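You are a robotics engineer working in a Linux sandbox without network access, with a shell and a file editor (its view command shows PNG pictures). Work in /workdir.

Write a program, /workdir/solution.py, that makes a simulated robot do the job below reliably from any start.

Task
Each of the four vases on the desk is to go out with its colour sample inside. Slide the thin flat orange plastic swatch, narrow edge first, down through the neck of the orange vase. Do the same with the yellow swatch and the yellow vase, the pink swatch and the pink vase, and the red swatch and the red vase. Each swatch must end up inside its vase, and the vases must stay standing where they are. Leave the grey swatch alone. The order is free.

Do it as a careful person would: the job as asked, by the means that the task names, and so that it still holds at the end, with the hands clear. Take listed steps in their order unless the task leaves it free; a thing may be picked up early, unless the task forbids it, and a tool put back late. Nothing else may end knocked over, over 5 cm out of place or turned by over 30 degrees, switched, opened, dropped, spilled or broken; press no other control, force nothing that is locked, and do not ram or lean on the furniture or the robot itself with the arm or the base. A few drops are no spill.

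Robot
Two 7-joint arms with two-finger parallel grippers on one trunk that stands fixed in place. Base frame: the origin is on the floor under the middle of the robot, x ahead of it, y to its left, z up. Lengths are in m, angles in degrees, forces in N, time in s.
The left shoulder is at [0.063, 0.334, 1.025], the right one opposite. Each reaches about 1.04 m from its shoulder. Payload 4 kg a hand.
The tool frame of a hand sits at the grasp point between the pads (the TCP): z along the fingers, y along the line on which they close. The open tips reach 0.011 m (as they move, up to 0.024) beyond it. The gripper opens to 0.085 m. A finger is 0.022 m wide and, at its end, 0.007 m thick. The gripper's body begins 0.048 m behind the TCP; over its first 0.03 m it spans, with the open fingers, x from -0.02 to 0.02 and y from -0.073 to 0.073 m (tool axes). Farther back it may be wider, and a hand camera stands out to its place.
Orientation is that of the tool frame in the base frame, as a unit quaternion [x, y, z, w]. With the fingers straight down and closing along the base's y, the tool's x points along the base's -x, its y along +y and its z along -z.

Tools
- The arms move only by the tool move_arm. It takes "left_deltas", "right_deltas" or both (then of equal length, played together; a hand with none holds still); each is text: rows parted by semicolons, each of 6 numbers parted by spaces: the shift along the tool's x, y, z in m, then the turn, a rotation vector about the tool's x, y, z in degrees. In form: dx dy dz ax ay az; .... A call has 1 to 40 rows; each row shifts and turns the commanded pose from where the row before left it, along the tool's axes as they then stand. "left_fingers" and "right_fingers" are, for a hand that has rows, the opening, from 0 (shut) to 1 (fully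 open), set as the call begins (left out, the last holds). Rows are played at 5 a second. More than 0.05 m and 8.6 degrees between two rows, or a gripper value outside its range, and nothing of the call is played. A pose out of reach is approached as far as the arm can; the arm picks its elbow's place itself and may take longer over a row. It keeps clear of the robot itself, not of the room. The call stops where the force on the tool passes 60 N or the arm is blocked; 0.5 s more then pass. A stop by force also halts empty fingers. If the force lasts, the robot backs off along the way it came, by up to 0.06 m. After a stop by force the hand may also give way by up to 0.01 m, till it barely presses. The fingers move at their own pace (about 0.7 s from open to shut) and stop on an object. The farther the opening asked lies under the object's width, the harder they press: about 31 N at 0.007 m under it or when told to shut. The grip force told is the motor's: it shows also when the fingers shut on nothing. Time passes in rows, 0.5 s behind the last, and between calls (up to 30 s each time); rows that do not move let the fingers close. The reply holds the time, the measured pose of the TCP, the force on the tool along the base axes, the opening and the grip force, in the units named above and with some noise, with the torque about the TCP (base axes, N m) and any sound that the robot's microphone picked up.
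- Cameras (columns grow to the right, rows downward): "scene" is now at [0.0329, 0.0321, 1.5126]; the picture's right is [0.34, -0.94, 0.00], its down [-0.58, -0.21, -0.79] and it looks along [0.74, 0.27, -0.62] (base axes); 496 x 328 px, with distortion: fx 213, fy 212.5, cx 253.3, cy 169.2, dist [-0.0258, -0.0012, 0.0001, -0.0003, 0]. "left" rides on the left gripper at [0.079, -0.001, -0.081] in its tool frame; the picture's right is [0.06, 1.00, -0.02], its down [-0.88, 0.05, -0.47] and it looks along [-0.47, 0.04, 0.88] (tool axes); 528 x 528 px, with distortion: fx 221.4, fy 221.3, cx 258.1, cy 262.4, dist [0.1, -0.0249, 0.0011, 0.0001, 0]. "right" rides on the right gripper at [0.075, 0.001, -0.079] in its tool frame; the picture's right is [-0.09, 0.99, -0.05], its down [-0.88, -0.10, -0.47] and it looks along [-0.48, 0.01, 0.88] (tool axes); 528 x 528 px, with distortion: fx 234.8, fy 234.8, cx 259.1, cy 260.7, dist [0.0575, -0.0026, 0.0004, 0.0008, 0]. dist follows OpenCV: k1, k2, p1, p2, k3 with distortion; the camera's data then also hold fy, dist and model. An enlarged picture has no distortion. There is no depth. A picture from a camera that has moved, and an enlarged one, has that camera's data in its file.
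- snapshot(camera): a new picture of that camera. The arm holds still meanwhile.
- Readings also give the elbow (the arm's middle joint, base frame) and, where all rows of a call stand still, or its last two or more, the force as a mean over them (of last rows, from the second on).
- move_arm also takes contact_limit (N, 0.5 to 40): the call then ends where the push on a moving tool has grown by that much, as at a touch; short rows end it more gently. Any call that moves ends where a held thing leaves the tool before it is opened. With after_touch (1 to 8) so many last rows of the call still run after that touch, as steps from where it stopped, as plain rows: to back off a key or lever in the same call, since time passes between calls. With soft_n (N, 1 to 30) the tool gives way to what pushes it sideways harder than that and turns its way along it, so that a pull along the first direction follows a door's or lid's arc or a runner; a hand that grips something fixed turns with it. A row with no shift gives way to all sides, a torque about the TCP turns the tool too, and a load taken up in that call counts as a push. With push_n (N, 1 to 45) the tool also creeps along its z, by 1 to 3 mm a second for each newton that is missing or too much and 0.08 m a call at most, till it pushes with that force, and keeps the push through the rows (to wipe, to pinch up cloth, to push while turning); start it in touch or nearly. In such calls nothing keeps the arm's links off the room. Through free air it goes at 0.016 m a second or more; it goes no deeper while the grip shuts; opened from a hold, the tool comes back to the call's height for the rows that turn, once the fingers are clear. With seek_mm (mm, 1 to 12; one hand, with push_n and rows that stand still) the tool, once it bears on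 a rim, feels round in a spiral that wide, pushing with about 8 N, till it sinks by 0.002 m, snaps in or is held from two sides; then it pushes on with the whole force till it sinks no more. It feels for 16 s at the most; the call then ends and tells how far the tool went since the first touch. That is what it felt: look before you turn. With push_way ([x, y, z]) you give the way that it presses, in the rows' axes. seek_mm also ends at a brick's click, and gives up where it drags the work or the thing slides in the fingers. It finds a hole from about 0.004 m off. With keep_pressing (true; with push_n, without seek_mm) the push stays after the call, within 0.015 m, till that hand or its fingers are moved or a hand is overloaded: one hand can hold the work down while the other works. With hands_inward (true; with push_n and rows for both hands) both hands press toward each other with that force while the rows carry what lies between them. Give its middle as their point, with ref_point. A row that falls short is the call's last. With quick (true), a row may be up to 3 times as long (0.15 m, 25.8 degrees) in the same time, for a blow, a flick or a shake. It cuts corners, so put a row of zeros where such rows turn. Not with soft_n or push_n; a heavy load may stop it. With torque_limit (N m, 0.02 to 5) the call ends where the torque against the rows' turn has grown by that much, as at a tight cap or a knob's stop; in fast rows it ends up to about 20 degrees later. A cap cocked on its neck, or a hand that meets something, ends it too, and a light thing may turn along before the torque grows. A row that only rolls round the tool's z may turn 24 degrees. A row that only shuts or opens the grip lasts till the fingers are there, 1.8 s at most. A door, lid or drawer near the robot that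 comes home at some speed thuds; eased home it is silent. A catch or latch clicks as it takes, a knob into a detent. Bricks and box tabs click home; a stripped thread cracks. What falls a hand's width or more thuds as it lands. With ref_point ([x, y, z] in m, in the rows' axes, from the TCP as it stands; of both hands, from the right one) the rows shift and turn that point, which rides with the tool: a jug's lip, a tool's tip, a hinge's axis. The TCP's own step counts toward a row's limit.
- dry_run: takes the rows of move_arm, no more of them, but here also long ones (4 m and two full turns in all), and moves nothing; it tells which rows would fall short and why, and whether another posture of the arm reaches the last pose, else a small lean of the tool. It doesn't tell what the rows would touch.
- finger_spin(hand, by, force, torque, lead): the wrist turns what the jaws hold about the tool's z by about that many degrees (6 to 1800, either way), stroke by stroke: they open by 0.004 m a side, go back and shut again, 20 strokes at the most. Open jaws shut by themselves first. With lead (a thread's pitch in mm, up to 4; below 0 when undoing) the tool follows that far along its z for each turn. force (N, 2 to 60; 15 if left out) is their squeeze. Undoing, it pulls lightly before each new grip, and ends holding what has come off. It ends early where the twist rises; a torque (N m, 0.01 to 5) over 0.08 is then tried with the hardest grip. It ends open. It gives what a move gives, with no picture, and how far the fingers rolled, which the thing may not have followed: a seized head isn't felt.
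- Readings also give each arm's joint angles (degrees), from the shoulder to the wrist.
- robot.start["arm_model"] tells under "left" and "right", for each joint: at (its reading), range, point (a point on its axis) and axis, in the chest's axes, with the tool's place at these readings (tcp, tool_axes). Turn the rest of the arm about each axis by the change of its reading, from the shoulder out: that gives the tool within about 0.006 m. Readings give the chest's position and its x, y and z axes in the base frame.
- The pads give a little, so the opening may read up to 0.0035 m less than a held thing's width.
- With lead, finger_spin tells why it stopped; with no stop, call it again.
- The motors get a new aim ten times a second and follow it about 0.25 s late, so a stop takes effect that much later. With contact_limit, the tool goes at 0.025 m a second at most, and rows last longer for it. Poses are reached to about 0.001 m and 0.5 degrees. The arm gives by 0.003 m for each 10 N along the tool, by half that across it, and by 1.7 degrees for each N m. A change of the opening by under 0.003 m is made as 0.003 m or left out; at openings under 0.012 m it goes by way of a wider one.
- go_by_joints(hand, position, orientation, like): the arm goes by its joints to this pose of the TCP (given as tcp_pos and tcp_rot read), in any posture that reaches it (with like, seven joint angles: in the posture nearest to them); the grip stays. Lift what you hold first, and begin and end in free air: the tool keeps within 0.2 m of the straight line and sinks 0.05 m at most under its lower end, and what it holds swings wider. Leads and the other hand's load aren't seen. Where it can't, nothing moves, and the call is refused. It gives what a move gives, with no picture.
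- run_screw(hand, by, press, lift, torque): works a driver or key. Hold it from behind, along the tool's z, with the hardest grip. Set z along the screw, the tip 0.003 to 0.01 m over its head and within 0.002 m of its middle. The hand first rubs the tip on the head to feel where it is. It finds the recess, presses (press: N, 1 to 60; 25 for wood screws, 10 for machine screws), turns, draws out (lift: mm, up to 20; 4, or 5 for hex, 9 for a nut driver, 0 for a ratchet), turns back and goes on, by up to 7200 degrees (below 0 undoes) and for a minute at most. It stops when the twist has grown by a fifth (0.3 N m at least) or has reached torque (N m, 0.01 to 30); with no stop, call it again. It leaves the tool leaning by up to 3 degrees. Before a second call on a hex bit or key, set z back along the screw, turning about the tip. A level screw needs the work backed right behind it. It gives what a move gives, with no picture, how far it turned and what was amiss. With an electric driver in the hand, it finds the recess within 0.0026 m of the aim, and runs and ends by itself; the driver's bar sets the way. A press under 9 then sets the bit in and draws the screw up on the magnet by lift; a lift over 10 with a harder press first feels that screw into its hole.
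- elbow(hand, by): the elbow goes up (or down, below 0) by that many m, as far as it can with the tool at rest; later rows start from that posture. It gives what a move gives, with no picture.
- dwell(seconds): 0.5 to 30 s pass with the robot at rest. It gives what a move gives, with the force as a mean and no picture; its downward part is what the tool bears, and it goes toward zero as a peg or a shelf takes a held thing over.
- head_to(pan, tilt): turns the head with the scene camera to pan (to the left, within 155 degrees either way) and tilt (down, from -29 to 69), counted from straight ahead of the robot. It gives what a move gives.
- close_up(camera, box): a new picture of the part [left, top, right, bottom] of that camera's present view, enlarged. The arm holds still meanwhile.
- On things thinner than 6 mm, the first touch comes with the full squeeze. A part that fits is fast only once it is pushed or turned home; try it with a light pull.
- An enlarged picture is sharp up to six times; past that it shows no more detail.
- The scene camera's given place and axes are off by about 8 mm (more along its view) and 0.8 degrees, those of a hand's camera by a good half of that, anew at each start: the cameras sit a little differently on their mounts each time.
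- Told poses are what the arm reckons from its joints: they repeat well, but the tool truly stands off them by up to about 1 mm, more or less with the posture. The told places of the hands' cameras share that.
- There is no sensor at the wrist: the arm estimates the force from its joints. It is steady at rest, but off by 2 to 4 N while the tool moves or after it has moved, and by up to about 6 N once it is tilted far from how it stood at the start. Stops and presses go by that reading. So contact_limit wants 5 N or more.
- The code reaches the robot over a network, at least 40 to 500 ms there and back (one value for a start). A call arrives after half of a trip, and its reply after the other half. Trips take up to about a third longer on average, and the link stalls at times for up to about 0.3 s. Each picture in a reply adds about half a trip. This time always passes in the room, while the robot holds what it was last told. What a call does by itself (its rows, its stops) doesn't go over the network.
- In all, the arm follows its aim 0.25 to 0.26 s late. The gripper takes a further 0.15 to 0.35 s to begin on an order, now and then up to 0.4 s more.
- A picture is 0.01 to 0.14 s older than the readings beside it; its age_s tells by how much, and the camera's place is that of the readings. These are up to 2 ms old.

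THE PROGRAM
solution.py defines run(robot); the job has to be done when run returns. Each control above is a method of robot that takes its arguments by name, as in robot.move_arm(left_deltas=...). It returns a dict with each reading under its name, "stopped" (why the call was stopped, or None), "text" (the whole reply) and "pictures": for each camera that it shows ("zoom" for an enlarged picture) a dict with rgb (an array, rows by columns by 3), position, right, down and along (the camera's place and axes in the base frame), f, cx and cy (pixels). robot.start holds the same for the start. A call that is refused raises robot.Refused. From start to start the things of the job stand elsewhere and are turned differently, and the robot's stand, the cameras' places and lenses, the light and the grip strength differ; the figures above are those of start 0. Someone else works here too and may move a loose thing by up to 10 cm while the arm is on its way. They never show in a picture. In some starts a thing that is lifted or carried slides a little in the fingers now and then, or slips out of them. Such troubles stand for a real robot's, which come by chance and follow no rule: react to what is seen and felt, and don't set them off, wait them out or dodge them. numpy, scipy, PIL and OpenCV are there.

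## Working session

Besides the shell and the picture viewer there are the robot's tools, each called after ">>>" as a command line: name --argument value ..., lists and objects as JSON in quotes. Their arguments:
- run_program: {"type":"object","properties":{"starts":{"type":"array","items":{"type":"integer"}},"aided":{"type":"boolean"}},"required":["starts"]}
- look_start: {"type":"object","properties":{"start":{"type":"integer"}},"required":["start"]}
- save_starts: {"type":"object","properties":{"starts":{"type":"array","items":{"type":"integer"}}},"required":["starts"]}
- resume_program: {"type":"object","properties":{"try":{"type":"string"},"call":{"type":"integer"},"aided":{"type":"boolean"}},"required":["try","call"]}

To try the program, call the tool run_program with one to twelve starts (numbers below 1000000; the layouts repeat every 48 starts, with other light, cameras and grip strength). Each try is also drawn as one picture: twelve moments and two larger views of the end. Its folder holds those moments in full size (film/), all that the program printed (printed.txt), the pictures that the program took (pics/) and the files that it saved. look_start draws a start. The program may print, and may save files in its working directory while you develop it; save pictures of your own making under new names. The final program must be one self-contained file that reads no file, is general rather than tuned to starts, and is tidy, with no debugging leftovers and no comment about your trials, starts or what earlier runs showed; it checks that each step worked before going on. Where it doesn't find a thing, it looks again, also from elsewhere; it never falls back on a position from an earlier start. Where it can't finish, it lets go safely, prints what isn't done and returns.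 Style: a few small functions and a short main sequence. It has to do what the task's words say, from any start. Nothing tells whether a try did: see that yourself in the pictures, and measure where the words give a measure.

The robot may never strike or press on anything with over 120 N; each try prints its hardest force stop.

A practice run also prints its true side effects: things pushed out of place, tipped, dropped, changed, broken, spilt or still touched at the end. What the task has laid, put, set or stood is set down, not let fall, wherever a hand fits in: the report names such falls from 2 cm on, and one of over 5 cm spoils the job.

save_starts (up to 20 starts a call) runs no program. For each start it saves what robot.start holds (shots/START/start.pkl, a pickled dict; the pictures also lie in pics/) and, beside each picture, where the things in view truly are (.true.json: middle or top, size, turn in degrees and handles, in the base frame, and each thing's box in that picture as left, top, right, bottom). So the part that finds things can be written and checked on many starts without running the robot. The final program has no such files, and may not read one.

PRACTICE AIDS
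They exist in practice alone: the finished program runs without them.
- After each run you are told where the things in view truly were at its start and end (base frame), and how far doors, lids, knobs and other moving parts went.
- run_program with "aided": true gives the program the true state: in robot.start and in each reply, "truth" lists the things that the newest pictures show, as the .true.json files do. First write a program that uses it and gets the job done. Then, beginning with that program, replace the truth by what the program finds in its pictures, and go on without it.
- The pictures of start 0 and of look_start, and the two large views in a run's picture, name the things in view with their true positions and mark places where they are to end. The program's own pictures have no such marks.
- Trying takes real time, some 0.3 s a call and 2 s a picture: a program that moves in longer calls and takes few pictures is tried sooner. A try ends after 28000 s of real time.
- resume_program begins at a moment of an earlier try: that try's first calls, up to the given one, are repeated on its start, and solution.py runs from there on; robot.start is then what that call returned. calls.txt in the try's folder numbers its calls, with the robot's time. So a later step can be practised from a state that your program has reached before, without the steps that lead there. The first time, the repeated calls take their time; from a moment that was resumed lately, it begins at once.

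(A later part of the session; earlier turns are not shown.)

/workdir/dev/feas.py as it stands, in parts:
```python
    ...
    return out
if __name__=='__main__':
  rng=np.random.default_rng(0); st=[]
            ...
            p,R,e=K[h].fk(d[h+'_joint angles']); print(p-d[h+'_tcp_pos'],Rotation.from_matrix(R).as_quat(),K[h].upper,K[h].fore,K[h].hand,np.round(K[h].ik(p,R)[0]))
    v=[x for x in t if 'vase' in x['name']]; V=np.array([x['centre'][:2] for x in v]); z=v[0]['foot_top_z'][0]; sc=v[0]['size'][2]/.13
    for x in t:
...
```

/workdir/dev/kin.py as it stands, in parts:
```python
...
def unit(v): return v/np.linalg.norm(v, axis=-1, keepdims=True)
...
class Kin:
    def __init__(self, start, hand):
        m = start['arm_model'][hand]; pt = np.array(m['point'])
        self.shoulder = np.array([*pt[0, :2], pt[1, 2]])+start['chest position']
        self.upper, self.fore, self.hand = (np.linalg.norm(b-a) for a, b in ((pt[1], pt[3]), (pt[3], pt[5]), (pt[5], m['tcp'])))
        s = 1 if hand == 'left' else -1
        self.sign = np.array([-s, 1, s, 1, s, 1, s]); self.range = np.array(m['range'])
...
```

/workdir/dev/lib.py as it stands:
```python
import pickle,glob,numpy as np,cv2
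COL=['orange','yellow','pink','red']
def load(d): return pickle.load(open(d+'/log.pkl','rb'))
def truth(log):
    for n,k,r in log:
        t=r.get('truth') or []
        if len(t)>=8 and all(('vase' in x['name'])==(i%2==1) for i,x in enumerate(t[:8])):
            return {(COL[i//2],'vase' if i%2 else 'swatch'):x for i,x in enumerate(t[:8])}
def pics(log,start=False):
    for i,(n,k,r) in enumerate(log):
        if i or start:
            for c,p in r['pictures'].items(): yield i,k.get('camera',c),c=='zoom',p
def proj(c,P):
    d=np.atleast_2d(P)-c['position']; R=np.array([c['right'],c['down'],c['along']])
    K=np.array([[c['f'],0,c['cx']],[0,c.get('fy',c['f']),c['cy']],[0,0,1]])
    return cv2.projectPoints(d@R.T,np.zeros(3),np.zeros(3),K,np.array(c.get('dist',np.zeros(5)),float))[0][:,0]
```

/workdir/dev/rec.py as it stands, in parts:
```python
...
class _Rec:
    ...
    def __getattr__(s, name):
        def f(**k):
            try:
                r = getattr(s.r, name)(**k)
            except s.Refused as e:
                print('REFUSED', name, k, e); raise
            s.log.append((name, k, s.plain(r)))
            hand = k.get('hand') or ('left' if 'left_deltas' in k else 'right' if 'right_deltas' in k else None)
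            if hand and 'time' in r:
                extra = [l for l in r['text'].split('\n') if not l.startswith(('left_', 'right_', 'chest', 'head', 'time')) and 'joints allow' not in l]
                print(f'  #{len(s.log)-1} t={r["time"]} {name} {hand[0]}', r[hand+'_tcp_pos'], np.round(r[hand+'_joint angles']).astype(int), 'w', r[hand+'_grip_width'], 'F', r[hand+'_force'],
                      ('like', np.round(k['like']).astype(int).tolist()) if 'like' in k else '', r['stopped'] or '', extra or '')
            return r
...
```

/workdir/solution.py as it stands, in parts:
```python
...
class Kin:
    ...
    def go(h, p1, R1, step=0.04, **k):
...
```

View /workdir/dev/a.png

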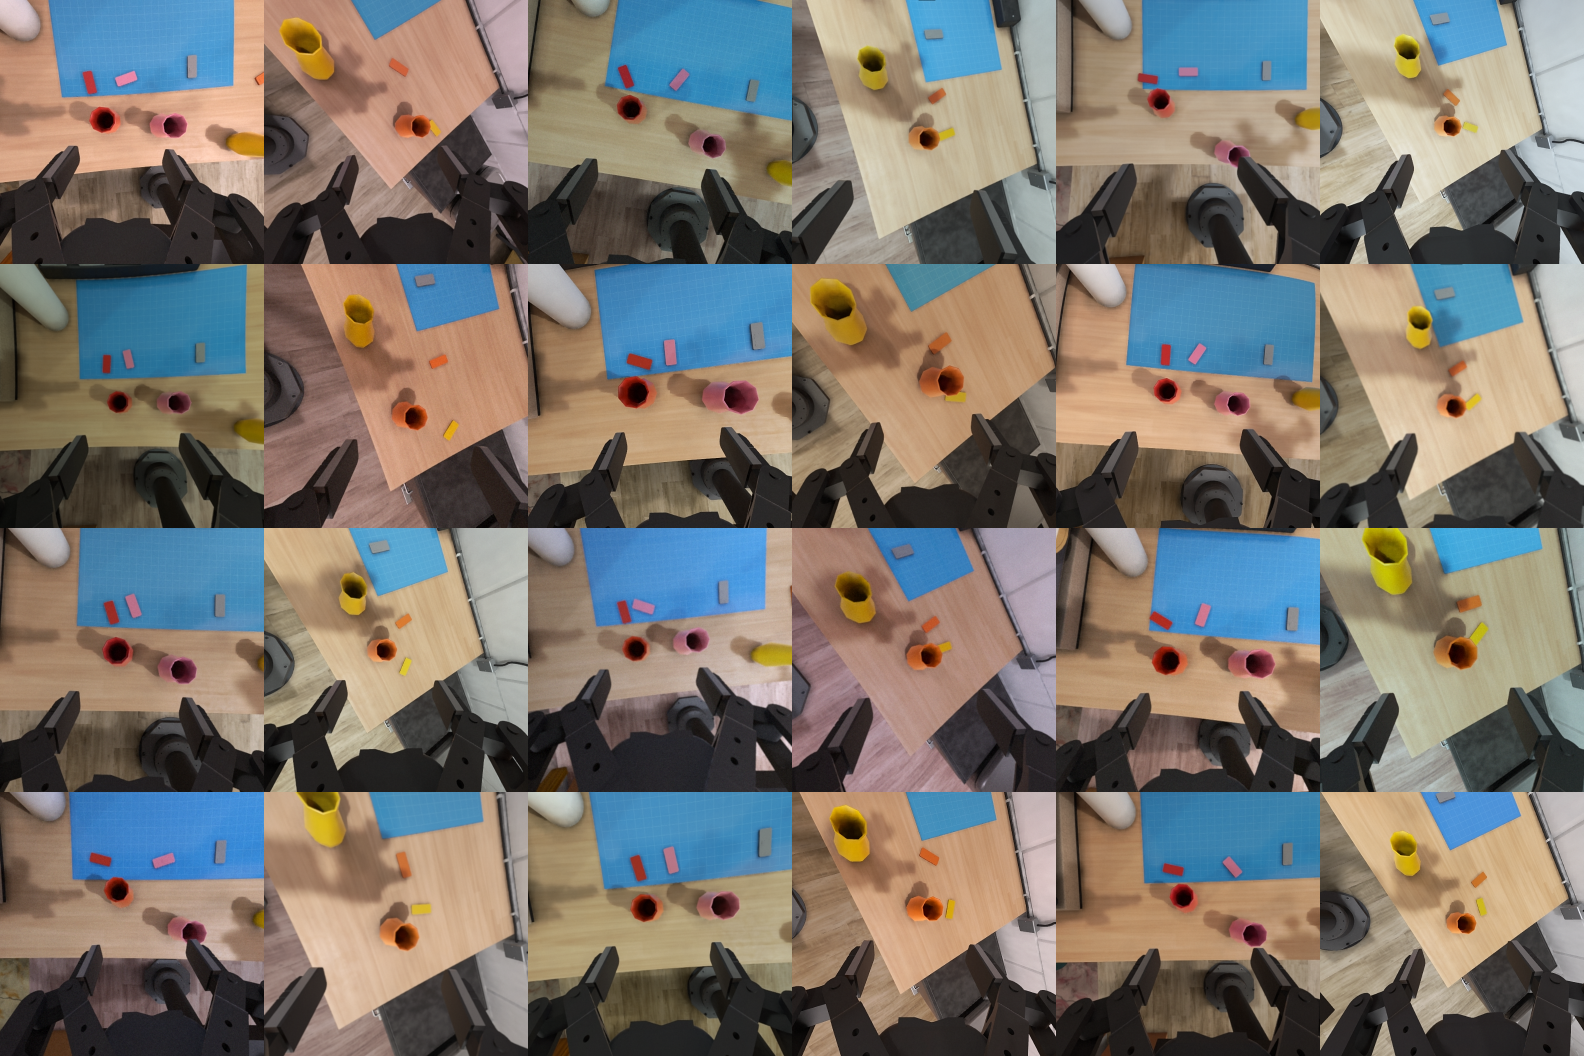

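```bash
cd /workdir; cat > dev/col2.py <<'E'
import sys; sys.path.insert(0,'dev')
from lib import *
from PIL import Image
def chroma(rgb):
    hsv=cv2.cvtColor(rgb,cv2.COLOR_RGB2HSV); m=(hsv[...,0]<35)&(hsv[...,1]>40)&(hsv[...,1]<150)&(hsv[...,2]>80)
    m&=hsv[...,2]>=np.median(hsv[...,2][m])
    w=np.median(rgb[m],0)
    n=cv2.GaussianBlur(rgb.astype('f4'),(0,0),0.7)/w.astype('f4')
    t=n.max(-1)+0.05
    return np.dstack([(n[...,0]-n[...,1])/t,(n[...,1]-n[...,2])/t])
S=800
def pix(c): return np.clip(((c+[0.5,0.6])/1.6*S).astype(int),0,S-1)
H=np.zeros((S,S)); pts=[]
for d in sorted(glob.glob('runs/00[78]*')):
    log=load(d); T=truth(log)
    for i,cam,zoom,p in pics(log):
        if cam=='scene' and not zoom: continue
        c=chroma(p['rgb']); q=pix(c.reshape(-1,2)); np.add.at(H,(q[:,1],q[:,0]),1)
        if cam=='scene' or i>21: continue
        for col in COL:
            u=proj(p,T[col,'swatch']['centre'])[0].round().astype(int)
            if 0<=u[0]<528 and 0<=u[1]<528 and np.linalg.norm(p['position']-T[col,'swatch']['centre'])<.55: pts.append((col,pix(c[u[1],u[0]])))
im=np.dstack([np.clip(np.log1p(cv2.GaussianBlur(H,(0,0),1))*45,0,255).astype('u1')]*3).copy()
for g in np.arange(-0.4,1.01,0.2):
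    q=pix(np.array([g,g])); im[::3,q[0]]=(0,160,0); im[q[1],::3]=(0,160,0); cv2.putText(im,f'{g:.1f}',(q[0],12),0,.4,(0,255,0)); cv2.putText(im,f'{g:.1f}',(0,q[1]),0,.4,(0,255,0))
C={'orange':(255,128,0),'yellow':(255,255,0),'pink':(255,0,255),'red':(255,0,0)}
for col,q in pts: cv2.circle(im,tuple(map(int,q)),2,C[col],-1)
Image.fromarray(im).save('dev/a.png')
E
python3 dev/col2.py
```

```text
(no output)
```

View /workdir/dev/a.png

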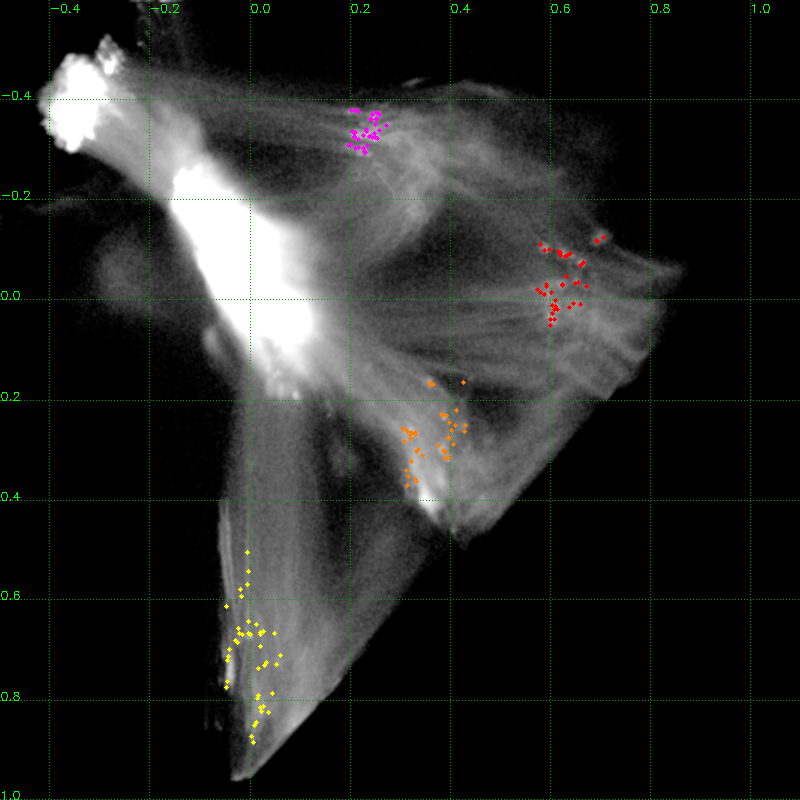

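```bash
cd /workdir; cat > dev/vis0.py <<'E'
import sys; sys.path.insert(0,'dev')
from lib import *
from kin import *
from scipy.optimize import least_squares
from scipy.ndimage import map_coordinates, gaussian_filter1d
TINTS = {'orange': (17, 62, 0.27), 'yellow': (62, 110, 0.3), 'pink': (-78, -19, 0.24), 'red': (-19, 17, 0.33)}
def tint_map(rgb):
    hue, saturation, value = cv2.split(cv2.cvtColor(rgb, cv2.COLOR_RGB2HSV))
    wood = (hue < 35) & (saturation > 40) & (saturation < 150) & (value > 80)
    wood &= value >= np.median(value[wood])
    r, g, b = cv2.split(cv2.GaussianBlur(rgb / np.median(rgb[wood], 0), (0, 0), 0.7))
    return ((r - g) + 1j * (g - b)) / (np.max([r, g, b], 0) + 0.05)
def outlines(tint, colour):
    lo, hi, least = TINTS[colour]
    hue = np.angle(tint, deg=True)
    mask = ((hue > lo) & (hue <= hi) & (abs(tint) > least)).astype(np.uint8)
    mask = cv2.morphologyEx(mask, cv2.MORPH_CLOSE, np.ones((3, 3)))
    cv2.drawContours(mask, cv2.findContours(mask, cv2.RETR_EXTERNAL, cv2.CHAIN_APPROX_NONE)[0], -1, 1, cv2.FILLED)
    mask = cv2.morphologyEx(mask, cv2.MORPH_OPEN, np.ones((3, 3)))
    for contour in cv2.findContours(mask, cv2.RETR_EXTERNAL, cv2.CHAIN_APPROX_NONE)[0]:
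        if cv2.contourArea(contour) < 50: continue
        edge = contour[:, 0].astype(float)
        normal = unit(gaussian_filter1d(edge, 2, 0, order=1, mode='wrap')[:, ::-1] * [-1, 1] + 1e-9)
        steps = np.linspace(-3, 3, 13)
        across = map_coordinates(tint, (edge + steps[:, None, None] * normal).T[::-1], order=1, mode='nearest')
        inside = ((across - across[:, -1:]) / (across[:, :1] - across[:, -1:] + 1e-9)).real.clip(0, 1)
        fine = edge + normal * (0.5 * inside.sum(1, keepdims=True) - 3.25)
        yield fine[((edge > 2) & (edge < np.array(tint.shape[::-1]) - 3)).all(1)]
class View:
    def __init__(self, camera, p):
        self.camera = camera; self.position = p['position']; self.axes = np.c_[p['right'], p['down'], p['along']]; self.f = p['f']
        K = np.array([[p['f'], 0, p['cx']], [0, p.get('fy', p['f']), p['cy']], [0, 0, 1]])
        self.tint = tint_map(p['rgb']); self.rgb = p['rgb']
        self.px = {c: [o for o in outlines(self.tint, c) if len(o) > 20] for c in TINTS}
        self.outlines = {c: [cv2.undistortPoints(o[:, None], K, np.array(p.get('dist', np.zeros(5))))[:, 0] * self.f for o in os] for c, os in self.px.items()}
    def project(self, P, fix):
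        Q = ((P - self.position) @ self.axes - fix[:3]) @ cv2.Rodrigues(fix[3:])[0]
        return self.f * Q[:, :2] / np.maximum(Q[:, 2:], 0.01)
    def gap(self, parts, pts, fix):
        gs = []
        for part in parts:
            c = self.project(part, fix); c = c[cv2.convexHull(c.astype('f4'), returnPoints=False)[:, 0]]
            n = unit((np.roll(c, -1, 0) - c)[:, ::-1] * [1, -1])
            gs.append((pts @ n.T - (c * n).sum(1)).max(1))
        return np.min(gs, 0)
def vase(x, y, z, yaw, sc, prof):
    rings = []
    for h, r, tw in prof:
        a = np.radians(yaw + tw + 40 * np.arange(9)); rings.append(np.c_[r * np.cos(a), r * np.sin(a), np.full(9, h)] * sc + [x, y, z])
    return [np.vstack(rings[:3]), np.vstack(rings[2:])]
def swatch(x, y, z, yaw, sc, d):
    L, W, t, r = d
    P = np.array([(i * (L/2 - r + r * np.cos(a)), j * (W/2 - r + r * np.sin(a)), k) for i in (-1, 1) for j in (-1, 1) for k in (0, t) for a in np.radians([0, 45, 90])])
    c, s = np.cos(np.radians(yaw)), np.sin(np.radians(yaw))
    return [P @ np.array([[c, s, 0], [-s, c, 0], [0, 0, 1]]) * sc + [x, y, z]]
if __name__ == '__main__':
  np.set_printoptions(suppress=True, linewidth=200)
  for d in sorted(glob.glob('runs/00[78]*')):
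    log = load(d); T = truth(log); sc = (T['red', 'vase']['size'][2]) / .13
    V = [View(cam, p) for i, cam, zoom, p in pics(log) if (cam != 'scene') != zoom and i < 23]
    def parts(key, g):
        t = T[key]; a = (*t['centre'][:2], t['foot_top_z'][0], t['yaw'], sc)
        return vase(*a, [(0, g[0], g[7]*1e3), (g[4], g[1], g[8]*1e3), (g[5], g[2], g[9]*1e3), (g[6], g[3], g[10]*1e3)]) if key[1] == 'vase' else swatch(*a, g[11:15])
    g0 = np.array([.027, .04, .026, .03, .04, .11, .13, 0, 0, 0, 0, .07, .03, .004, .003])
    S = []
    for v in V:
        for key in T:
            for o in v.outlines[key[0]]:
                dist = np.linalg.norm(v.position - T[key]['centre'])
                c = v.project(np.vstack(parts(key, g0)), np.zeros(6))
                if np.abs(np.r_[c.min(0) - o.min(0), c.max(0) - o.max(0)]).max() * dist / v.f < .012 + .02 * dist and .8 < cv2.contourArea(o.astype('f4')) / cv2.contourArea(cv2.convexHull(c.astype('f4'))) < 1.25: S.append((v, key, o[::2]))
    cams = ['scene', 'left', 'right']
    def res(x):
        P = {k: parts(k, x[18:]) for k in T}
        return np.concatenate([v.gap(P[key], o, x[:18].reshape(3, 6)[cams.index(v.camera)]) for v, key, o in S] + [x[:18] / .008])
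    r = least_squares(res, np.r_[np.zeros(18), g0], loss='soft_l1', f_scale=0.5, x_scale=1e-3, max_nfev=40)
    print(d[-7:], len(S), 'med', np.median(abs(r.fun)).round(2), (r.x[18:] * 1e3).round(1), (r.x[6:18] * 1e3).round(0))
E
time python3 dev/vis0.py
```

```text
start17 39 med 0.24 [ 27.5  36.4  24.4  29.9  30.3 103.5 129.   -4.7  -6.2  14.7  -9.7  69.3  29.5   2.7   5.7] [  2. -10.  -5.  -0.   5.   1.   0.   4.  -5.  -3.   1.  -7.]
_start0 36 med 0.44 [ 27.   36.8  25.   30.4  26.1 101.2 128.7  -8.2  -7.9 -11.7 -10.8  69.7  30.    1.1   5.4] [ 2.  1.  4. -1.  1.  4. -1. -4. -8. -1. -6.  0.]
start10 38 med 0.32 [ 26.9  36.7  24.8  30.1  28.  101.  129.1 -17.4  -7.5   8.  -10.5  68.1  28.9   3.9   5.1] [ -3.  -3.  -1.  -3.   7.  -7.   4.   0.  13. -10.  -0.  -2.]
start12 43 med 0.36 [ 26.5  36.4  23.7  30.   27.5 103.7 129.1   2.  -12.   18.1  -9.3  68.6  28.6   3.9   5.8] [ -0.  -0.   6.  -3.  -4.   6.  -6.  -0.   2. -12.   6.  -1.]
start13 44 med 0.36 [ 26.1  38.1  23.4  30.3  35.8 107.9 130.4  -0.9 -10.4 -16.2  -9.8  66.7  27.5   7.6   4.2] [ -3.  -0.   8.  -3.   1. -12.  -1.   2.  10.  10.  -4.   3.]
start14 28 med 0.37 [ 26.3  37.7  24.6  30.5  30.9 104.4 129.2  -2.3  -7.3  -7.5  -9.7  68.5  29.1   4.6   4.7] [ -1.   1.  -4.   3.  -4.   0.  -3.  -1. -16.  -4.   2.   1.]
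start18 41 med 0.31 [ 25.6  37.   23.5  29.9  30.9 108.6 130.2  -4.3 -10.    0.7 -10.2  66.8  28.1   6.8   5.3] [-6. -2. -1. -4. -1.  0.  3.  2. -8. -2. -3.  1.]
start20 43 med 0.36 [ 27.8  38.1  23.2  30.6  30.4 106.2 127.1   0.   -8.8   6.  -10.6  69.   29.3   2.    5.5] [-1.  1. -8. -4. 11.  7. -3.  6.  2. -5.  8.  7.]
start22 35 med 0.45 [ 27.   38.7  23.8  30.3  32.7  98.1 127.5  -8.7 -10.  -17.   -9.8  68.9  28.9   2.    5.6] [-0.  4. -4.  0. -4. -3. -1.  1.  8. -8. -4. 10.]
start24 40 med 0.34 [ 26.6  38.5  25.2  30.4  35.   99.  129.9  -4.3  -9.5 -18.9  -9.8  68.4  29.    4.5   4.2] [ -2.  -1.  -4. -10.   1.  -7.  -1.  -0.  12.  -5.   3.   1.]
start28 35 med 0.36 [ 27.   37.2  24.3  30.2  30.3 102.8 129.2  -1.4 -10.7  -1.2 -10.4  69.3  29.5   1.9   5.6] [  1.   0.  -1.   4.   3.  -2.   1.  -8.  10.  -0.   0. -11.]
_start3 34 med 0.31 [ 27.3  39.   24.6  30.7  34.5 102.3 129.1   5.9 -10.  -13.8  -9.7  68.5  28.7   5.2   4.7] [  2.  -1.  -7.  -1.  -3.   8.  -6.   2.  -6.   3.   5. -12.]
_start8 37 med 0.32 [ 27.9  38.3  24.4  30.2  30.4 101.4 127.4  -1.3 -10.   21.5  -9.7  69.   29.2  -2.5   5.2] [ 2.  1.  8.  0. -9.  3.  3.  1.  1.  1. -2.  3.]
real	1m1.199s
user	1m29.007s
sys	0m0.559s
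```

```bash
cd /workdir; sed -i 's/g0 = np.array(\[.027, .04, .026, .03, .04, .11, .13, 0, 0, 0, 0,/g0 = np.array([.027, .04, .025, .03, .039, .104, .13, 0, 0.010, 0.020, 0.030,/' dev/vis0.py; OMP_NUM_THREADS=1 python3 dev/vis0.py | cut -c1-115; python3 -c "
from PIL import Image, ImageOps
a=Image.open('runs/004_start0/pics/006_zoom.png').crop((170,20,330,250)).resize((480,690),Image.LANCZOS)
b=Image.open('runs/007_start17/pics/058_zoom.png').crop((180,225,425,480)).resize((663,690),Image.LANCZOS).point(lambda v:255*(v/255)**.5)
m=Image.new('RGB',(1143,690)); m.paste(a,(0,0)); m.paste(b,(480,0)); m.resize((762,460),Image.LANCZOS).save('dev/a.png')"
```

```text
start17 39 med 0.24 [ 27.4  36.2  24.8  29.8  29.7 104.1 129.2  -4.5   8.   25.   30.5  69.2  29.5   2.8   5.6] [  
_start0 36 med 0.44 [ 26.9  36.8  25.   30.4  26.3 100.4 128.7 -12.5  -7.3  28.5  29.2  69.7  30.    1.1   5.4] [ 2
start10 38 med 0.32 [ 27.2  36.5  24.9  30.2  27.4 104.7 128.9 -14.2  -1.7  28.3  29.4  68.1  28.9   3.9   5.1] [ -
start12 43 med 0.36 [ 26.5  36.3  23.7  30.   27.3 103.9 129.   -3.3  26.1  17.   30.7  68.6  28.6   3.9   5.8] [ -
start13 44 med 0.36 [ 26.1  38.1  23.4  30.3  35.8 107.9 130.4  -0.9  29.6  23.6  30.2  66.7  27.5   7.6   4.3] [ -
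start14 28 med 0.38 [ 26.3  37.6  24.6  30.5  30.8 104.2 129.2 -15.7  -6.9  31.9  30.3  68.5  29.1   4.6   4.7] [ -
start18 41 med 0.31 [ 25.7  37.1  24.   29.9  31.5 103.5 130.2 -14.7  -9.8  19.   29.9  66.8  28.1   6.8   5.3] [-6
start20 44 med 0.36 [ 28.   38.1  24.1  30.5  30.8  99.  127.1 -15.9  -8.7   5.5  29.5  69.   29.3   2.1   5.5] [-0
start22 35 med 0.45 [ 27.   38.5  23.9  30.3  32.  100.8 127.5 -10.4  27.9  23.   30.3  69.   28.9   1.9   5.7] [-0
start24 40 med 0.35 [ 26.7  38.5  25.2  30.4  35.   99.  129.9 -12.2  30.7  21.2  30.1  68.5  29.    4.5   4.2] [ -
start28 35 med 0.36 [ 27.1  37.3  24.3  30.2  31.  100.1 129.2 -19.6  -8.3  25.   29.6  69.3  29.5   1.9   5.7] [  
_start3 34 med 0.31 [ 27.4  39.   24.8  30.7  34.5 100.1 129.1  -1.8  29.4  26.6  30.1  68.5  28.7   5.1   4.8] [  
_start8 37 med 0.32 [ 27.8  38.3  24.2  30.2  30.6 100.4 127.4 -18.2  -9.3  21.8  30.3  69.   29.3  -2.4   5.2] [ 2
```

View /workdir/dev/a.png

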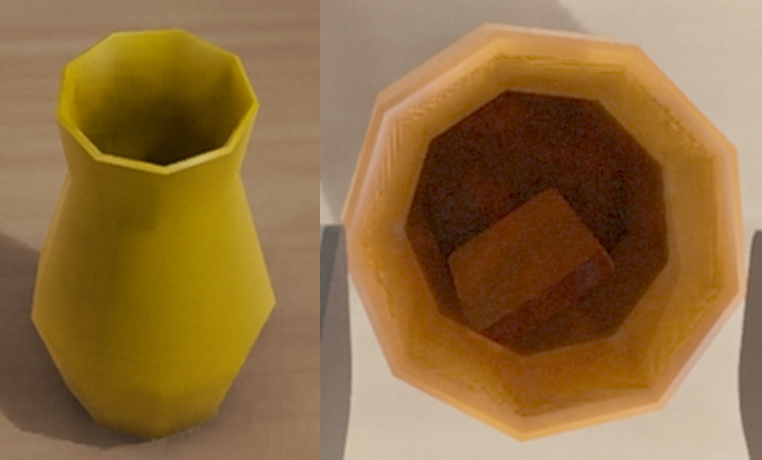

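```bash
cd /workdir; python3 - <<'E'
s=open('dev/vis0.py').read()
s=s.replace("[np.vstack(rings[:3]), np.vstack(rings[2:])]","[np.vstack(rings[:-1]), np.vstack(rings[-2:])]")
s=s.replace("[(0, g[0], g[7]*1e3), (g[4], g[1], g[8]*1e3), (g[5], g[2], g[9]*1e3), (g[6], g[3], g[10]*1e3)]","[(0, g[0], 30), (g[4], g[1], 30), (g[8], g[7], 30), (g[5], g[2], 30), (g[6], g[3], 30)]")
s=s.replace("0, 0.010, 0.020, 0.030,","0.034, 0.07, 0, 0,")
s=s.replace("[cams.index(v.camera)]) for","[cams.index(v.camera)])+1e3*x[27+(key[1]=='swatch')] for")
open('dev/vis0.py','w').write(s)
E
OMP_NUM_THREADS=1 python3 dev/vis0.py | cut -c1-112
```

```text
start17 39 med 0.23 [ 28.3  37.   25.5  30.2  31.3  99.3 129.6  28.8  65.9   0.3   0.4  70.6  30.8   3.2   6.2] 
_start0 36 med 0.43 [ 27.6  37.3  25.2  30.7  26.6 101.6 128.8  20.2  61.8   0.2  -0.2  68.9  29.2   1.    5.1] 
start10 38 med 0.29 [ 28.9  37.9  25.9  30.9  29.1 101.9 129.3  23.   71.1   0.6   0.2  68.8  29.7   4.3   5.4] 
start12 43 med 0.33 [ 29.3  37.8  25.7  31.2  26.3 101.  129.8  35.3  49.    0.8   0.7  71.5  31.4   4.9   7.1] 
start13 44 med 0.34 [ 28.2  39.5  25.7  31.3  36.1 103.8 131.   36.8  26.1   0.8   1.   70.8  31.5   8.4   6.6] 
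start14 28 med 0.37 [ 26.   37.6  24.5  30.5  30.7 103.6 129.3  23.8  79.1  -0.    0.3  69.3  29.9   4.9   5. ] 
start18 41 med 0.3 [ 27.4  37.8  25.3  30.6  30.7  99.1 130.6  36.7  43.1   0.5   0.7  69.3  30.6   7.5   6.3] [
start20 44 med 0.34 [ 30.1  39.3  25.4  31.3  31.5  96.6 127.4   1.7  53.1   0.6   0.   69.1  29.5   2.1   5.6] 
start22 35 med 0.42 [ 30.6  40.5  26.8  31.5  32.8  95.5 128.2  18.7  72.4   1.1  -0.3  67.9  27.7   1.8   5.2] 
start24 40 med 0.33 [ 28.7  39.8  26.8  31.3  35.2  98.5 130.5   7.   61.2   1.    1.   71.1  31.7   5.5   5.2] 
start28 35 med 0.35 [ 28.8  38.4  25.4  31.   31.8  98.3 129.7 -23.2 107.3   0.7   0.2  69.8  30.    2.4   5.8] 
_start3 34 med 0.29 [ 29.9  40.5  26.8  31.8  34.8  99.4 129.7  36.8  48.3   0.9   0.4  69.9  30.1   5.7   5.1] 
_start8 37 med 0.31 [ 29.6  39.2  25.6  30.9  30.6  96.3 127.8  34.3  55.8   0.5  -0.3  68.   28.3  -2.    4.9] 
```

```bash
cd /workdir; cat > dev/main.py <<'E'
"""Slide each colour swatch, narrow edge first, into the vase of its colour.

Vases and swatches are found by fitting their shapes to coloured outlines. A swatch is pinched by its
long edges at one end with the hand leaning, turned to hang upright, lowered through the neck and let
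go. One that can't be pinched like that where it lies is first shifted to a place where it can.
Poses are 4x4 matrices in the base frame; lengths are in m and angles in degrees.
"""
import itertools
from collections import namedtuple

import cv2
import numpy as np
from scipy.ndimage import gaussian_filter1d, map_coordinates
from scipy.optimize import least_squares
from scipy.spatial.transform import Rotation

COLOURS = ("pink", "red", "orange", "yellow")
# Range of the tint's angle and of its strength, with the desk's wood taken as neutral.
TINTS = {"pink": (-78, -19, 0.24, 2), "red": (-19, 17, 0.33, 2), "orange": (17, 62, 0.27, 2),
         "yellow": (62, 110, 0.3, 2), "grey": (-150, -95, 0.14, 0.38), "blue": (-160, -105, 0.38, 2)}

# Shapes at unit scale; the scale itself is measured.
VASE_HEIGHT = 0.13
VASE_RINGS = ((0, 0.028), (0.032, 0.0385), (0.101, 0.0252), (VASE_HEIGHT, 0.0306))  # height, radius
LENGTH, WIDTH, THICKNESS, ROUNDING = 0.07, 0.03, 0.004, 0.005

FULL_OPENING = 0.085
PAD_WIDTH = 0.022
HAND_CAMERA = np.array([0.079, 0, -0.08])
# Balls that cover a finger: x, y at shut jaws, share of the jaw's travel, z from the tip, radius.
FINGER_BALLS = np.array([(-0.0075, 0.0035, 1, -0.0035, 0.005), (0.0075, 0.0035, 1, -0.0035, 0.005),
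                         (0, 0.005, 1, -0.018, 0.012), (0, 0.007, 1, -0.03, 0.013), (0, 0.014, 1, -0.05, 0.022),
                         (0, 0.032, 0.5, -0.072, 0.022), (0, 0.046, 0.15, -0.092, 0.022)])
# Balls that cover the rest of the hand, with its camera and the wrist: x, y, z, radius.
BODY_BALLS = np.array([(0, 0, -0.07, 0.033), *((0, 0, z, 0.041) for z in np.linspace(-0.1, -0.25, 7)),
                       (0, 0, -0.28, 0.052), (0, 0, -0.31, 0.06), (-0.03, 0, -0.093, 0.022), (-0.03, 0, -0.11, 0.022),
                       (0.08, 0, -0.096, 0.028), *((0.058, y, -0.148, 0.025) for y in (-0.03, 0, 0.03))])
FOREARM_RADIUS = 0.055
UP = np.array([0.0, 0.0, 1.0])
HOVER = 0.04  # of the swatch's lower end above the rim, while it is lined up
ROUNDS = 7

Grip = namedtuple("Grip", "pose opening width cost")
Sighting = namedtuple("Sighting", "view thing place outline")


class Setback(Exception):
    """A step did not work out."""


# ---------------------------------------------------------------- geometry

def unit(vectors):
    return vectors / np.linalg.norm(vectors, axis=-1, keepdims=True)


def wrap(angles, period=360):
    return (angles + period / 2) % period - period / 2


def vector(*parts):
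    return np.stack(np.broadcast_arrays(*parts), -1).astype(float)


def grid(*values):
    return [axis.ravel() for axis in np.meshgrid(*values, indexing="ij")]


def shift(offsets):
    poses = np.tile(np.eye(4), (*np.shape(offsets)[:-1], 1, 1))
    poses[..., :3, 3] = offsets
    return poses


def turn(axes, *angles):
    angles = vector(*angles)
    poses = shift(np.zeros((*angles.shape[:-1], 3)))
    poses.reshape(-1, 4, 4)[:, :3, :3] = Rotation.from_euler(axes, angles.reshape(-1, len(axes)), True).as_matrix()
    return poses


def position(poses):
    return poses[..., :3, 3]


def transform(poses, points):
    return points @ np.swapaxes(poses[..., :3, :3], -1, -2) + position(poses)[..., None, :]


def difference(pose, other):
    """The shift (base axes) and the rotation vector (own axes) that lead from one pose to the other."""
    return position(other) - position(pose), Rotation.from_matrix(pose[:3, :3].T @ other[:3, :3]).as_rotvec(True)


def alike(pose, other, distance, angle):
    offset, rotation = difference(pose, other)
    return np.linalg.norm(offset) < distance and np.linalg.norm(rotation) < angle


def leaning(heading, tilt, roll=0):
    """The tool pointing down and `tilt` toward `heading`, its camera on that side unless it is rolled."""
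    return turn("ZYZ", heading, 180 - tilt, 180 + roll)


def tip_reach(opening):
    """How far the fingertips reach beyond the TCP: they swing on an arc as the jaws close."""
    return np.sqrt(0.0572 ** 2 - (opening / 2 - 0.0052) ** 2) - 0.0328


def finger_balls(opening):
    """Centres (tool frame) and radii of the balls of both fingers."""
    x, y, travel, z, radii = np.repeat(FINGER_BALLS, 2, 0).T
    opening = np.asarray(opening)[..., None]
    return vector(x, (y + travel * opening / 2) * np.resize([1, -1], len(x)), z + tip_reach(opening)), radii


def hull(corners):
    return corners[cv2.convexHull(corners.astype(np.float32), returnPoints=False)[:, 0]]


def outside(corners, points):
    """How far points in a plane lie outside the convex hull of the corners (below 0: inside)."""
    corners = hull(corners)
    normals = unit((np.roll(corners, -1, 0) - corners)[:, ::-1] * [1, -1])
    return (points @ normals.T - (corners * normals).sum(1)).max(-1)


def convex_parts(kind):
    """Corners of the convex parts of a nine-sided vase or of a swatch, about the middle of its foot."""
    if kind == "vase":
        angles = np.radians(np.arange(0, 360, 40))
        rings = [vector(radius * np.cos(angles), radius * np.sin(angles), z) for z, radius in VASE_RINGS]
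        return [np.vstack(rings[:-1]), np.vstack(rings[-2:])]
    end, side, z, angles = grid((-1, 1), (-1, 1), (0, THICKNESS), np.radians((0, 45, 90)))
    return [vector(end * (LENGTH / 2 - ROUNDING * (1 - np.cos(angles))),
                   side * (WIDTH / 2 - ROUNDING * (1 - np.sin(angles))), z)]


SHAPES = {kind: convex_parts(kind) for kind in ("vase", "swatch")}


# ---------------------------------------------------------------- seeing

class Camera:
    """What has been learnt about a camera: how it is off on its mount, and how it renders the desk's wood."""

    def __init__(self):
        self.mount_error = np.zeros(6)
        self.wood = np.array([180.0, 150.0, 120.0])

    def balance(self, rgb):
        hue, saturation, value = cv2.split(cv2.cvtColor(rgb, cv2.COLOR_RGB2HSV))
        wood = (hue < 35) & (saturation > 40) & (saturation < 150) & (value > 70)
        if wood.mean() > 0.1:
            self.wood = np.median(rgb[wood & (value >= np.median(value[wood]))], 0)
        return cv2.GaussianBlur(rgb / self.wood, (0, 0), 0.7)


class View:
    """A picture as the outlines of its coloured patches, in undistorted pixels from the optical axis."""

    def __init__(self, camera, picture):
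        self.camera, self.f, self.origin = camera, picture["f"], np.array(picture["position"])
        self.axes = np.column_stack([picture["right"], picture["down"], picture["along"]])
        lens = np.array([[self.f, 0, picture["cx"]], [0, picture.get("fy", self.f), picture["cy"]], [0, 0, 1]])
        distortion = np.array(picture.get("dist", np.zeros(5)), float)
        red, green, blue = cv2.split(camera.balance(picture["rgb"]))
        chroma = (red - green) + 1j * (green - blue)
        angle, strength = np.angle(chroma, deg=True), abs(chroma) / (np.max([red, green, blue], 0) + 0.05)
        self.outlines = {}
        for colour, (first, last, weakest, strongest) in TINTS.items():
            mask = (angle > first) & (angle <= last) & (strength > weakest) & (strength < strongest)
            self.outlines[colour] = [cv2.undistortPoints(edge[:, None], lens, distortion)[:, 0] * self.f
                                     for edge in self.trace(mask, chroma) if len(edge) > 24]

    @staticmethod
    def trace(mask, chroma):
        """The edge of each patch, to a fraction of a pixel, but not where the picture's border cuts it."""
        mask = cv2.morphologyEx(mask.astype(np.uint8), cv2.MORPH_OPEN, np.ones((3, 3)))
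        steps = np.linspace(-3, 3, 13)[:, None, None]
        for contour in cv2.findContours(mask, cv2.RETR_LIST, cv2.CHAIN_APPROX_NONE)[0]:
            if cv2.contourArea(contour, oriented=True) < -50:
                edge = contour[:, 0].astype(float)
                outward = unit(gaussian_filter1d(edge, 2, 0, order=1, mode="wrap")[:, ::-1] * [-1, 1] + 1e-9)
                across = map_coordinates(chroma, (edge + steps * outward).T[::-1], order=1, mode="nearest")
                filled = ((across - across[:, -1:]) / (across[:, :1] - across[:, -1:] + 1e-9)).real.clip(0, 1)
                clear = ((edge > 2) & (edge < np.array(mask.shape[::-1]) - 3)).all(1)
                yield (edge + outward * (filled.sum(1, keepdims=True) / 2 - 3))[clear]

    def pose(self):
        pose = shift(self.origin + self.axes @ self.camera.mount_error[:3])
        pose[:3, :3] = self.axes @ cv2.Rodrigues(self.camera.mount_error[3:])[0]
        return pose

    def project(self, points):
        local = transform(np.linalg.inv(self.pose()), points)
        return self.f * local[:, :2] / np.maximum(local[:, 2:], 0.01)

    def rays(self, pixels):
        return unit(vector(*pixels.T, self.f) @ self.pose()[:3, :3].T)

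    def on_level(self, pixels, z):
        """Where the rays through the pixels come down to the height z."""
        origin, rays = position(self.pose()), self.rays(pixels)
        return origin[:2] + rays[:, :2] * (z - origin[2]) / np.minimum(rays[:, 2:], -0.05)

    def misfit(self, parts, pixels):
        """How far the pixels lie outside the picture of a shape."""
        return np.min([outside(self.project(part), pixels) for part in parts], 0)

    def fit(self, shape, guess, spread, outline):
        """Fit shape(values) to an outline: the values, the pixels on its edge, and the share of the edge seen."""
        sparse = outline[::1 + len(outline) // 120]
        values = guess
        for slack in (4, 1):
            values = least_squares(lambda v: np.r_[self.misfit(shape(v), sparse), (v - guess) / spread], values,
                                   x_scale=spread, loss="cauchy", f_scale=slack, ftol=1e-3, max_nfev=25).x
        corners = np.vstack(shape(values))
        tolerance = 1 + 0.001 * self.f / np.linalg.norm(corners.mean(0) - self.origin)
        pixels = outline[abs(self.misfit(shape(values), outline)) < tolerance]
        edge = hull(self.project(corners))
        return values, pixels, len(pixels) / abs(edge - np.roll(edge, 1, 0)).max(1).sum()


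def cross_sight(first, second):
    """Where two (view, outline) pairs show one patch of a vase's size: its middle and their disagreement."""
    origins = np.array([view.origin for view, _ in (first, second)])
    rays = np.array([view.rays(outline.mean(0)) for view, outline in (first, second)])
    ranges = np.linalg.lstsq(rays.T * [1, -1], origins[1] - origins[0], rcond=None)[0]
    points = origins + ranges[:, None] * rays
    sizes = [np.sqrt(cv2.contourArea(hull(outline).astype(np.float32))) * (point - view.origin) @ view.axes[:, 2] / view.f
             for (view, outline), point in zip((first, second), points)]
    plausible = 0.055 < min(sizes) and max(sizes) < 0.14 and in_workspace(points[0]) and 0.5 < points[0, 2] < 1.1
    return points.mean(0), np.linalg.norm(points[0] - points[1]) if plausible else np.inf


def in_workspace(place):
    return 0.3 < place[0] < 1.1 and abs(place[1]) < 0.75


class Desk:
    """What the cameras have shown. A thing is (colour, kind); its place is x, y and its turn."""

    def __init__(self, robot):
        self.robot = robot
        self.cameras = {name: Camera() for name in ("scene", "left", "right")}
        self.z, self.scale = 0.0, 1.0
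        self.places = {}
        self.mat = self.top = None  # points that span the mat, and the part of the top known to be there
        self.left_limit = np.inf  # the arms stay short of the tall things at the desk's left end

    def pose(self, places):
        x, y, yaw = np.moveaxis(places, -1, 0)
        return shift(vector(x, y, self.z)) @ turn("Z", yaw)

    def shape(self, kind, pose):
        return [transform(pose, part * self.scale) for part in SHAPES[kind]]

    def rim_z(self):
        return self.z + VASE_HEIGHT * self.scale

    def view(self, name):
        if name != "scene":
            return View(self.cameras[name], self.robot.snapshot(camera=name)["pictures"][name])
        whole = self.robot.start["pictures"]["scene"]
        middle = np.array(whole["rgb"].shape[1::-1]) / 2
        half = middle * min(1, 0.68 * whole["f"] / middle[0])
        box = [int(side) for side in (*(middle - half), *(middle + half))]
        return View(self.cameras[name], self.robot.close_up(camera=name, box=box)["pictures"]["zoom"])

    def locate(self, view, thing):
        """The best sighting of a thing that stands or lies on the desk, or None."""
        colour, kind = thing
        best, best_share = None, 0.6
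        for outline in view.outlines[colour]:
            if kind == "swatch":
                for vase in (place for (_, other), place in self.places.items() if other == "vase"):
                    outline = outline[view.misfit(self.shape("vase", self.pose(vase)), outline) > 2.5]
            if len(outline) < 24:
                continue
            level = self.z + np.vstack(SHAPES[kind])[:, 2].mean() * self.scale
            middle = view.on_level(outline.mean(0, keepdims=True), level)[0]
            _, sides, yaw = cv2.minAreaRect(view.on_level(outline, level).astype(np.float32))
            least, most = (0.05, np.inf) if kind == "vase" else (0.035, 0.13)
            if in_workspace(middle) and least < max(sides) < most:
                place, pixels, share = view.fit(lambda place: self.shape(kind, self.pose(place)),
                                                np.r_[middle, yaw + 90 * (sides[0] < sides[1])], (0.1, 0.1, 200), outline)
                if share > best_share:
                    best, best_share = Sighting(view, thing, place, pixels), share
        return best

    def read(self, view):
        """Sight all things in a view, and take over each place that differs by more than the view may err."""
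        things = [(colour, "vase") for colour in COLOURS]
        if view.camera is not self.cameras["scene"]:
            things += [(colour, "swatch") for colour in (*COLOURS, "grey")]
        sightings = []
        for seen in filter(None, (self.locate(view, thing) for thing in things)):
            change = seen.place - self.places.get(seen.thing, 0)
            distance = np.linalg.norm(position(self.pose(seen.place)) - view.origin)
            if np.linalg.norm([*change[:2], 0.0005 * wrap(change[2], 40)]) > 0.012 * distance ** 2:
                self.places[seen.thing] = seen.place
            sightings.append(seen)
        return sightings

    def look(self, *names):
        """Look with these cameras; gives the things that the last one shows."""
        for name in names:
            sightings = self.read(self.view(name))
        return {seen.thing for seen in sightings}

    def find_vases(self, views):
        """Rough sightings of the vases while the desk's height is unknown, from where lines of sight cross."""
        sightings, heights = [], []
        for colour in COLOURS:
            patches = [(view, outline) for view in views for outline in view.outlines[colour]]
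            crossings = [(*cross_sight(*pair), pair) for pair in itertools.combinations(patches, 2)
                         if pair[0][0] is not pair[1][0]]
            middle, error, pair = min(crossings, key=lambda crossing: crossing[1], default=(None, np.inf, None))
            if error < 0.04:
                self.places[colour, "vase"] = np.r_[middle[:2], 0]
                sightings += [Sighting(view, (colour, "vase"), self.places[colour, "vase"], outline) for view, outline in pair]
                heights.append(middle[2] - VASE_HEIGHT / 2)
                self.z = np.median(heights)
        return sightings

    def adjust(self, sightings):
        """Fit the cameras' mounts, the desk's height, the scale and the places to all sightings together."""
        sightings = [seen for seen in sightings if np.linalg.norm((seen.place - self.places[seen.thing])[:2]) < 0.025]
        things = sorted({seen.thing for seen in sightings})
        doubt = np.r_[np.repeat([0.007, 0.012], 3), np.tile(np.repeat([0.004, 0.007], 3), 2), 0.1, 0.3,
                      np.ravel([(0.1, 0.1, 200, 0.0001 if kind == "vase" else 0.003) for _, kind in things])]
        guess = np.r_[np.zeros(18), self.z, self.scale, np.ravel([(*self.places[thing], 0) for thing in things])]

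        def misfits(steps):
            values = guess + steps * doubt
            for camera, error in zip(self.cameras.values(), values[:18].reshape(3, 6)):
                camera.mount_error = error
            self.z, self.scale = values[18:20]
            shapes = {}
            for thing, (*place, raised) in zip(things, values[20:].reshape(-1, 4)):
                self.places[thing] = np.array(place)
                shapes[thing] = self.shape(thing[1], shift(raised * UP) @ self.pose(self.places[thing]))
            return np.concatenate([steps, *(seen.view.misfit(shapes[seen.thing], seen.outline[::4]) for seen in sightings)])

        steps = np.zeros(len(guess))
        for loss in ("soft_l1", "cauchy"):
            steps = least_squares(misfits, steps, loss=loss, ftol=1e-4, max_nfev=25).x
        misfits(steps)

    def measure_top(self, views):
        patches = [view.on_level(max(view.outlines["blue"], key=len), self.z) for view in views if view.outlines["blue"]]
        things = np.array([place[:2] for place in self.places.values()])
        self.top, self.left_limit = things, things[:, 1].max() + 0.2
        if patches:
            self.mat = cv2.boxPoints(cv2.minAreaRect(np.vstack(patches).astype(np.float32)))
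            self.top = np.vstack([things, self.mat])


# ---------------------------------------------------------------- moving

class Arm:
    """One arm: its readings, its moves, and a ball-hinge-ball model of it for planning."""

    def __init__(self, robot, hand):
        model = robot.start["arm_model"][hand]
        points = np.array([*model["point"], model["tcp"]])
        self.robot, self.hand, self.side = robot, hand, 1 if hand == "left" else -1
        self.shoulder = np.r_[points[0, :2], points[1, 2]] + robot.start["chest position"]
        self.upper, self.fore, self.tool = np.linalg.norm(np.diff(points[1::2], axis=0), axis=1)
        self.senses = np.array([-self.side, 1, self.side, 1, self.side, 1, self.side])
        self.limits = np.array(model["range"])[:, 1]
        self.reply = robot.start
        self.aim = self.pose()
        self.home = shift([0.5, 0.35 * self.side, 1.18]) @ leaning(-18 * self.side, 45)
        self.taken_at = None  # where the fingers closed on what they hold

    def reading(self, name):
        return np.array(self.reply[f"{self.hand}_{name}"])

    def pose(self):
        pose = shift(self.reading("tcp_pos"))
        pose[:3, :3] = Rotation.from_quat(self.reading("tcp_rot")).as_matrix()
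        return pose

    def holds(self):
        return self.reading("finger_force") > 5 and self.reading("grip_width") > 0.002

    def links(self, poses, swivel=0):
        """Elbow and wrist for poses of the tool, the elbow swivelled sideways from its highest place."""
        wrist = position(poses) - self.tool * poses[..., :3, 2]
        span = np.linalg.norm(wrist - self.shoulder, axis=-1, keepdims=True)
        ahead = (wrist - self.shoulder) / span
        left = unit(np.cross(UP, ahead))
        out = np.cos(np.radians(swivel)) * np.cross(ahead, left) + np.sin(np.radians(swivel)) * left
        cosine = np.clip((self.upper ** 2 + span ** 2 - self.fore ** 2) / (2 * self.upper * span), -1, 0.9999)
        return self.shoulder + self.upper * (cosine * ahead + np.sqrt(1 - cosine ** 2) * out), wrist

    def postures(self, path, swivel):
        """Joint angles along a path, for both ways round of the wrist."""
        elbow, wrist = self.links(path, swivel)
        upper, fore = unit(elbow - self.shoulder), unit(wrist - elbow)
        hinge = unit(np.cross(upper, fore))
        first = Rotation.from_matrix(np.stack([np.cross(hinge, upper), hinge, upper], -1)).as_euler("ZYZ", True)
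        first = np.where(abs(first[:, :1]) > 110, first * [1, -1, 1] + [180, 0, 180], first)
        last = Rotation.from_matrix(np.stack([np.cross(hinge, fore), hinge, fore], -2) @ path[:, :3, :3]).as_euler("ZYZ", True)
        bend = np.degrees(np.arccos((upper * fore).sum(1)))
        return [np.unwrap(wrap(np.column_stack([first, bend, angles]) * self.senses), period=360, axis=0)
                for angles in (last + [0, 0, 180], last * [1, -1, 1] + [180, 0, 0])]

    def sweep(self, joints):
        """Poses of the tool and places of the elbow on the way from the present joint angles to these."""
        angles = (np.linspace(self.reading("joint angles"), joints, 24) * self.senses).T
        elbow = shift(self.shoulder) @ turn("ZYZ", *angles[:3]) @ shift(self.upper * UP)
        wrist = elbow @ turn("Y", angles[3]) @ shift(self.fore * UP)
        return wrist @ turn("ZYZ", angles[4], angles[5], angles[6] + 180) @ shift(self.tool * UP), position(elbow)

    def raised(self, poses, z):
        """The poses lifted to the height z, and drawn in toward the shoulder as far as the reach demands."""
        poses = shift(vector(0, 0, np.maximum(z - position(poses)[..., 2], 0))) @ poses
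        x, y, up = np.moveaxis(self.links(poses)[1] - self.shoulder, -1, 0)
        allowed = np.sqrt(np.maximum((self.upper + self.fore - 0.02) ** 2 - up ** 2, 0))
        excess = np.maximum(1 - allowed / np.hypot(x, y), 0)
        return shift(vector(-excess * x, -excess * y, 0)) @ poses

    def arrived(self, pose):
        there = not self.reply["stopped"] and alike(self.pose(), pose, 0.005, 2)
        self.aim = pose if there else self.pose()
        return there

    def swing(self, pose, joints):
        orientation = Rotation.from_matrix(pose[:3, :3]).as_quat()
        self.reply = self.robot.go_by_joints(hand=self.hand, position=position(pose).tolist(),
                                             orientation=orientation.tolist(), like=joints.tolist())
        return self.arrived(pose)

    def move(self, pose, step=0.025, **options):
        """Go straight to a pose; tells whether the tool got there."""
        offset, rotation = difference(self.aim, pose)
        count = min(39, 1 + int(max(np.linalg.norm(offset) / step, np.linalg.norm(rotation) / 6)))
        turned = Rotation.from_rotvec(np.outer(np.arange(count) / count, rotation), True)
        rows = [np.r_[along, rotation] / count for along in turned.inv().apply(offset @ self.aim[:3, :3])]
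        text = "; ".join(" ".join(f"{value:.6f}" for value in row) for row in (*rows, np.zeros(6)))
        self.reply = self.robot.move_arm(**{f"{self.hand}_deltas": text}, **options)
        return self.arrived(pose)

    def touch_down(self, depth):
        """Sink slowly by up to this depth; tells whether something was met."""
        self.move(shift(-depth * UP) @ self.aim, 0.0015, contact_limit=6)
        return bool(self.reply["stopped"])

    def set_jaws(self, opening):
        self.move(self.aim, **{f"{self.hand}_fingers": float(min(opening / FULL_OPENING, 1))})


# ---------------------------------------------------------------- planning

def clearance(desk, arm, poses, elbow, opening, ignore=(), held=None):
    """The least room round hand, forearm and held swatch (given in the tool frame), for each pose."""
    fingers, finger_radii = finger_balls(opening)
    body = transform(poses, BODY_BALLS[:, :3])
    wrist = position(poses) - arm.tool * poses[..., :3, 2]
    balls = [(transform(poses, fingers), finger_radii), (body, BODY_BALLS[:, 3]),
             (np.linspace(wrist, elbow, 6, axis=-2), np.full(6, FOREARM_RADIUS))]
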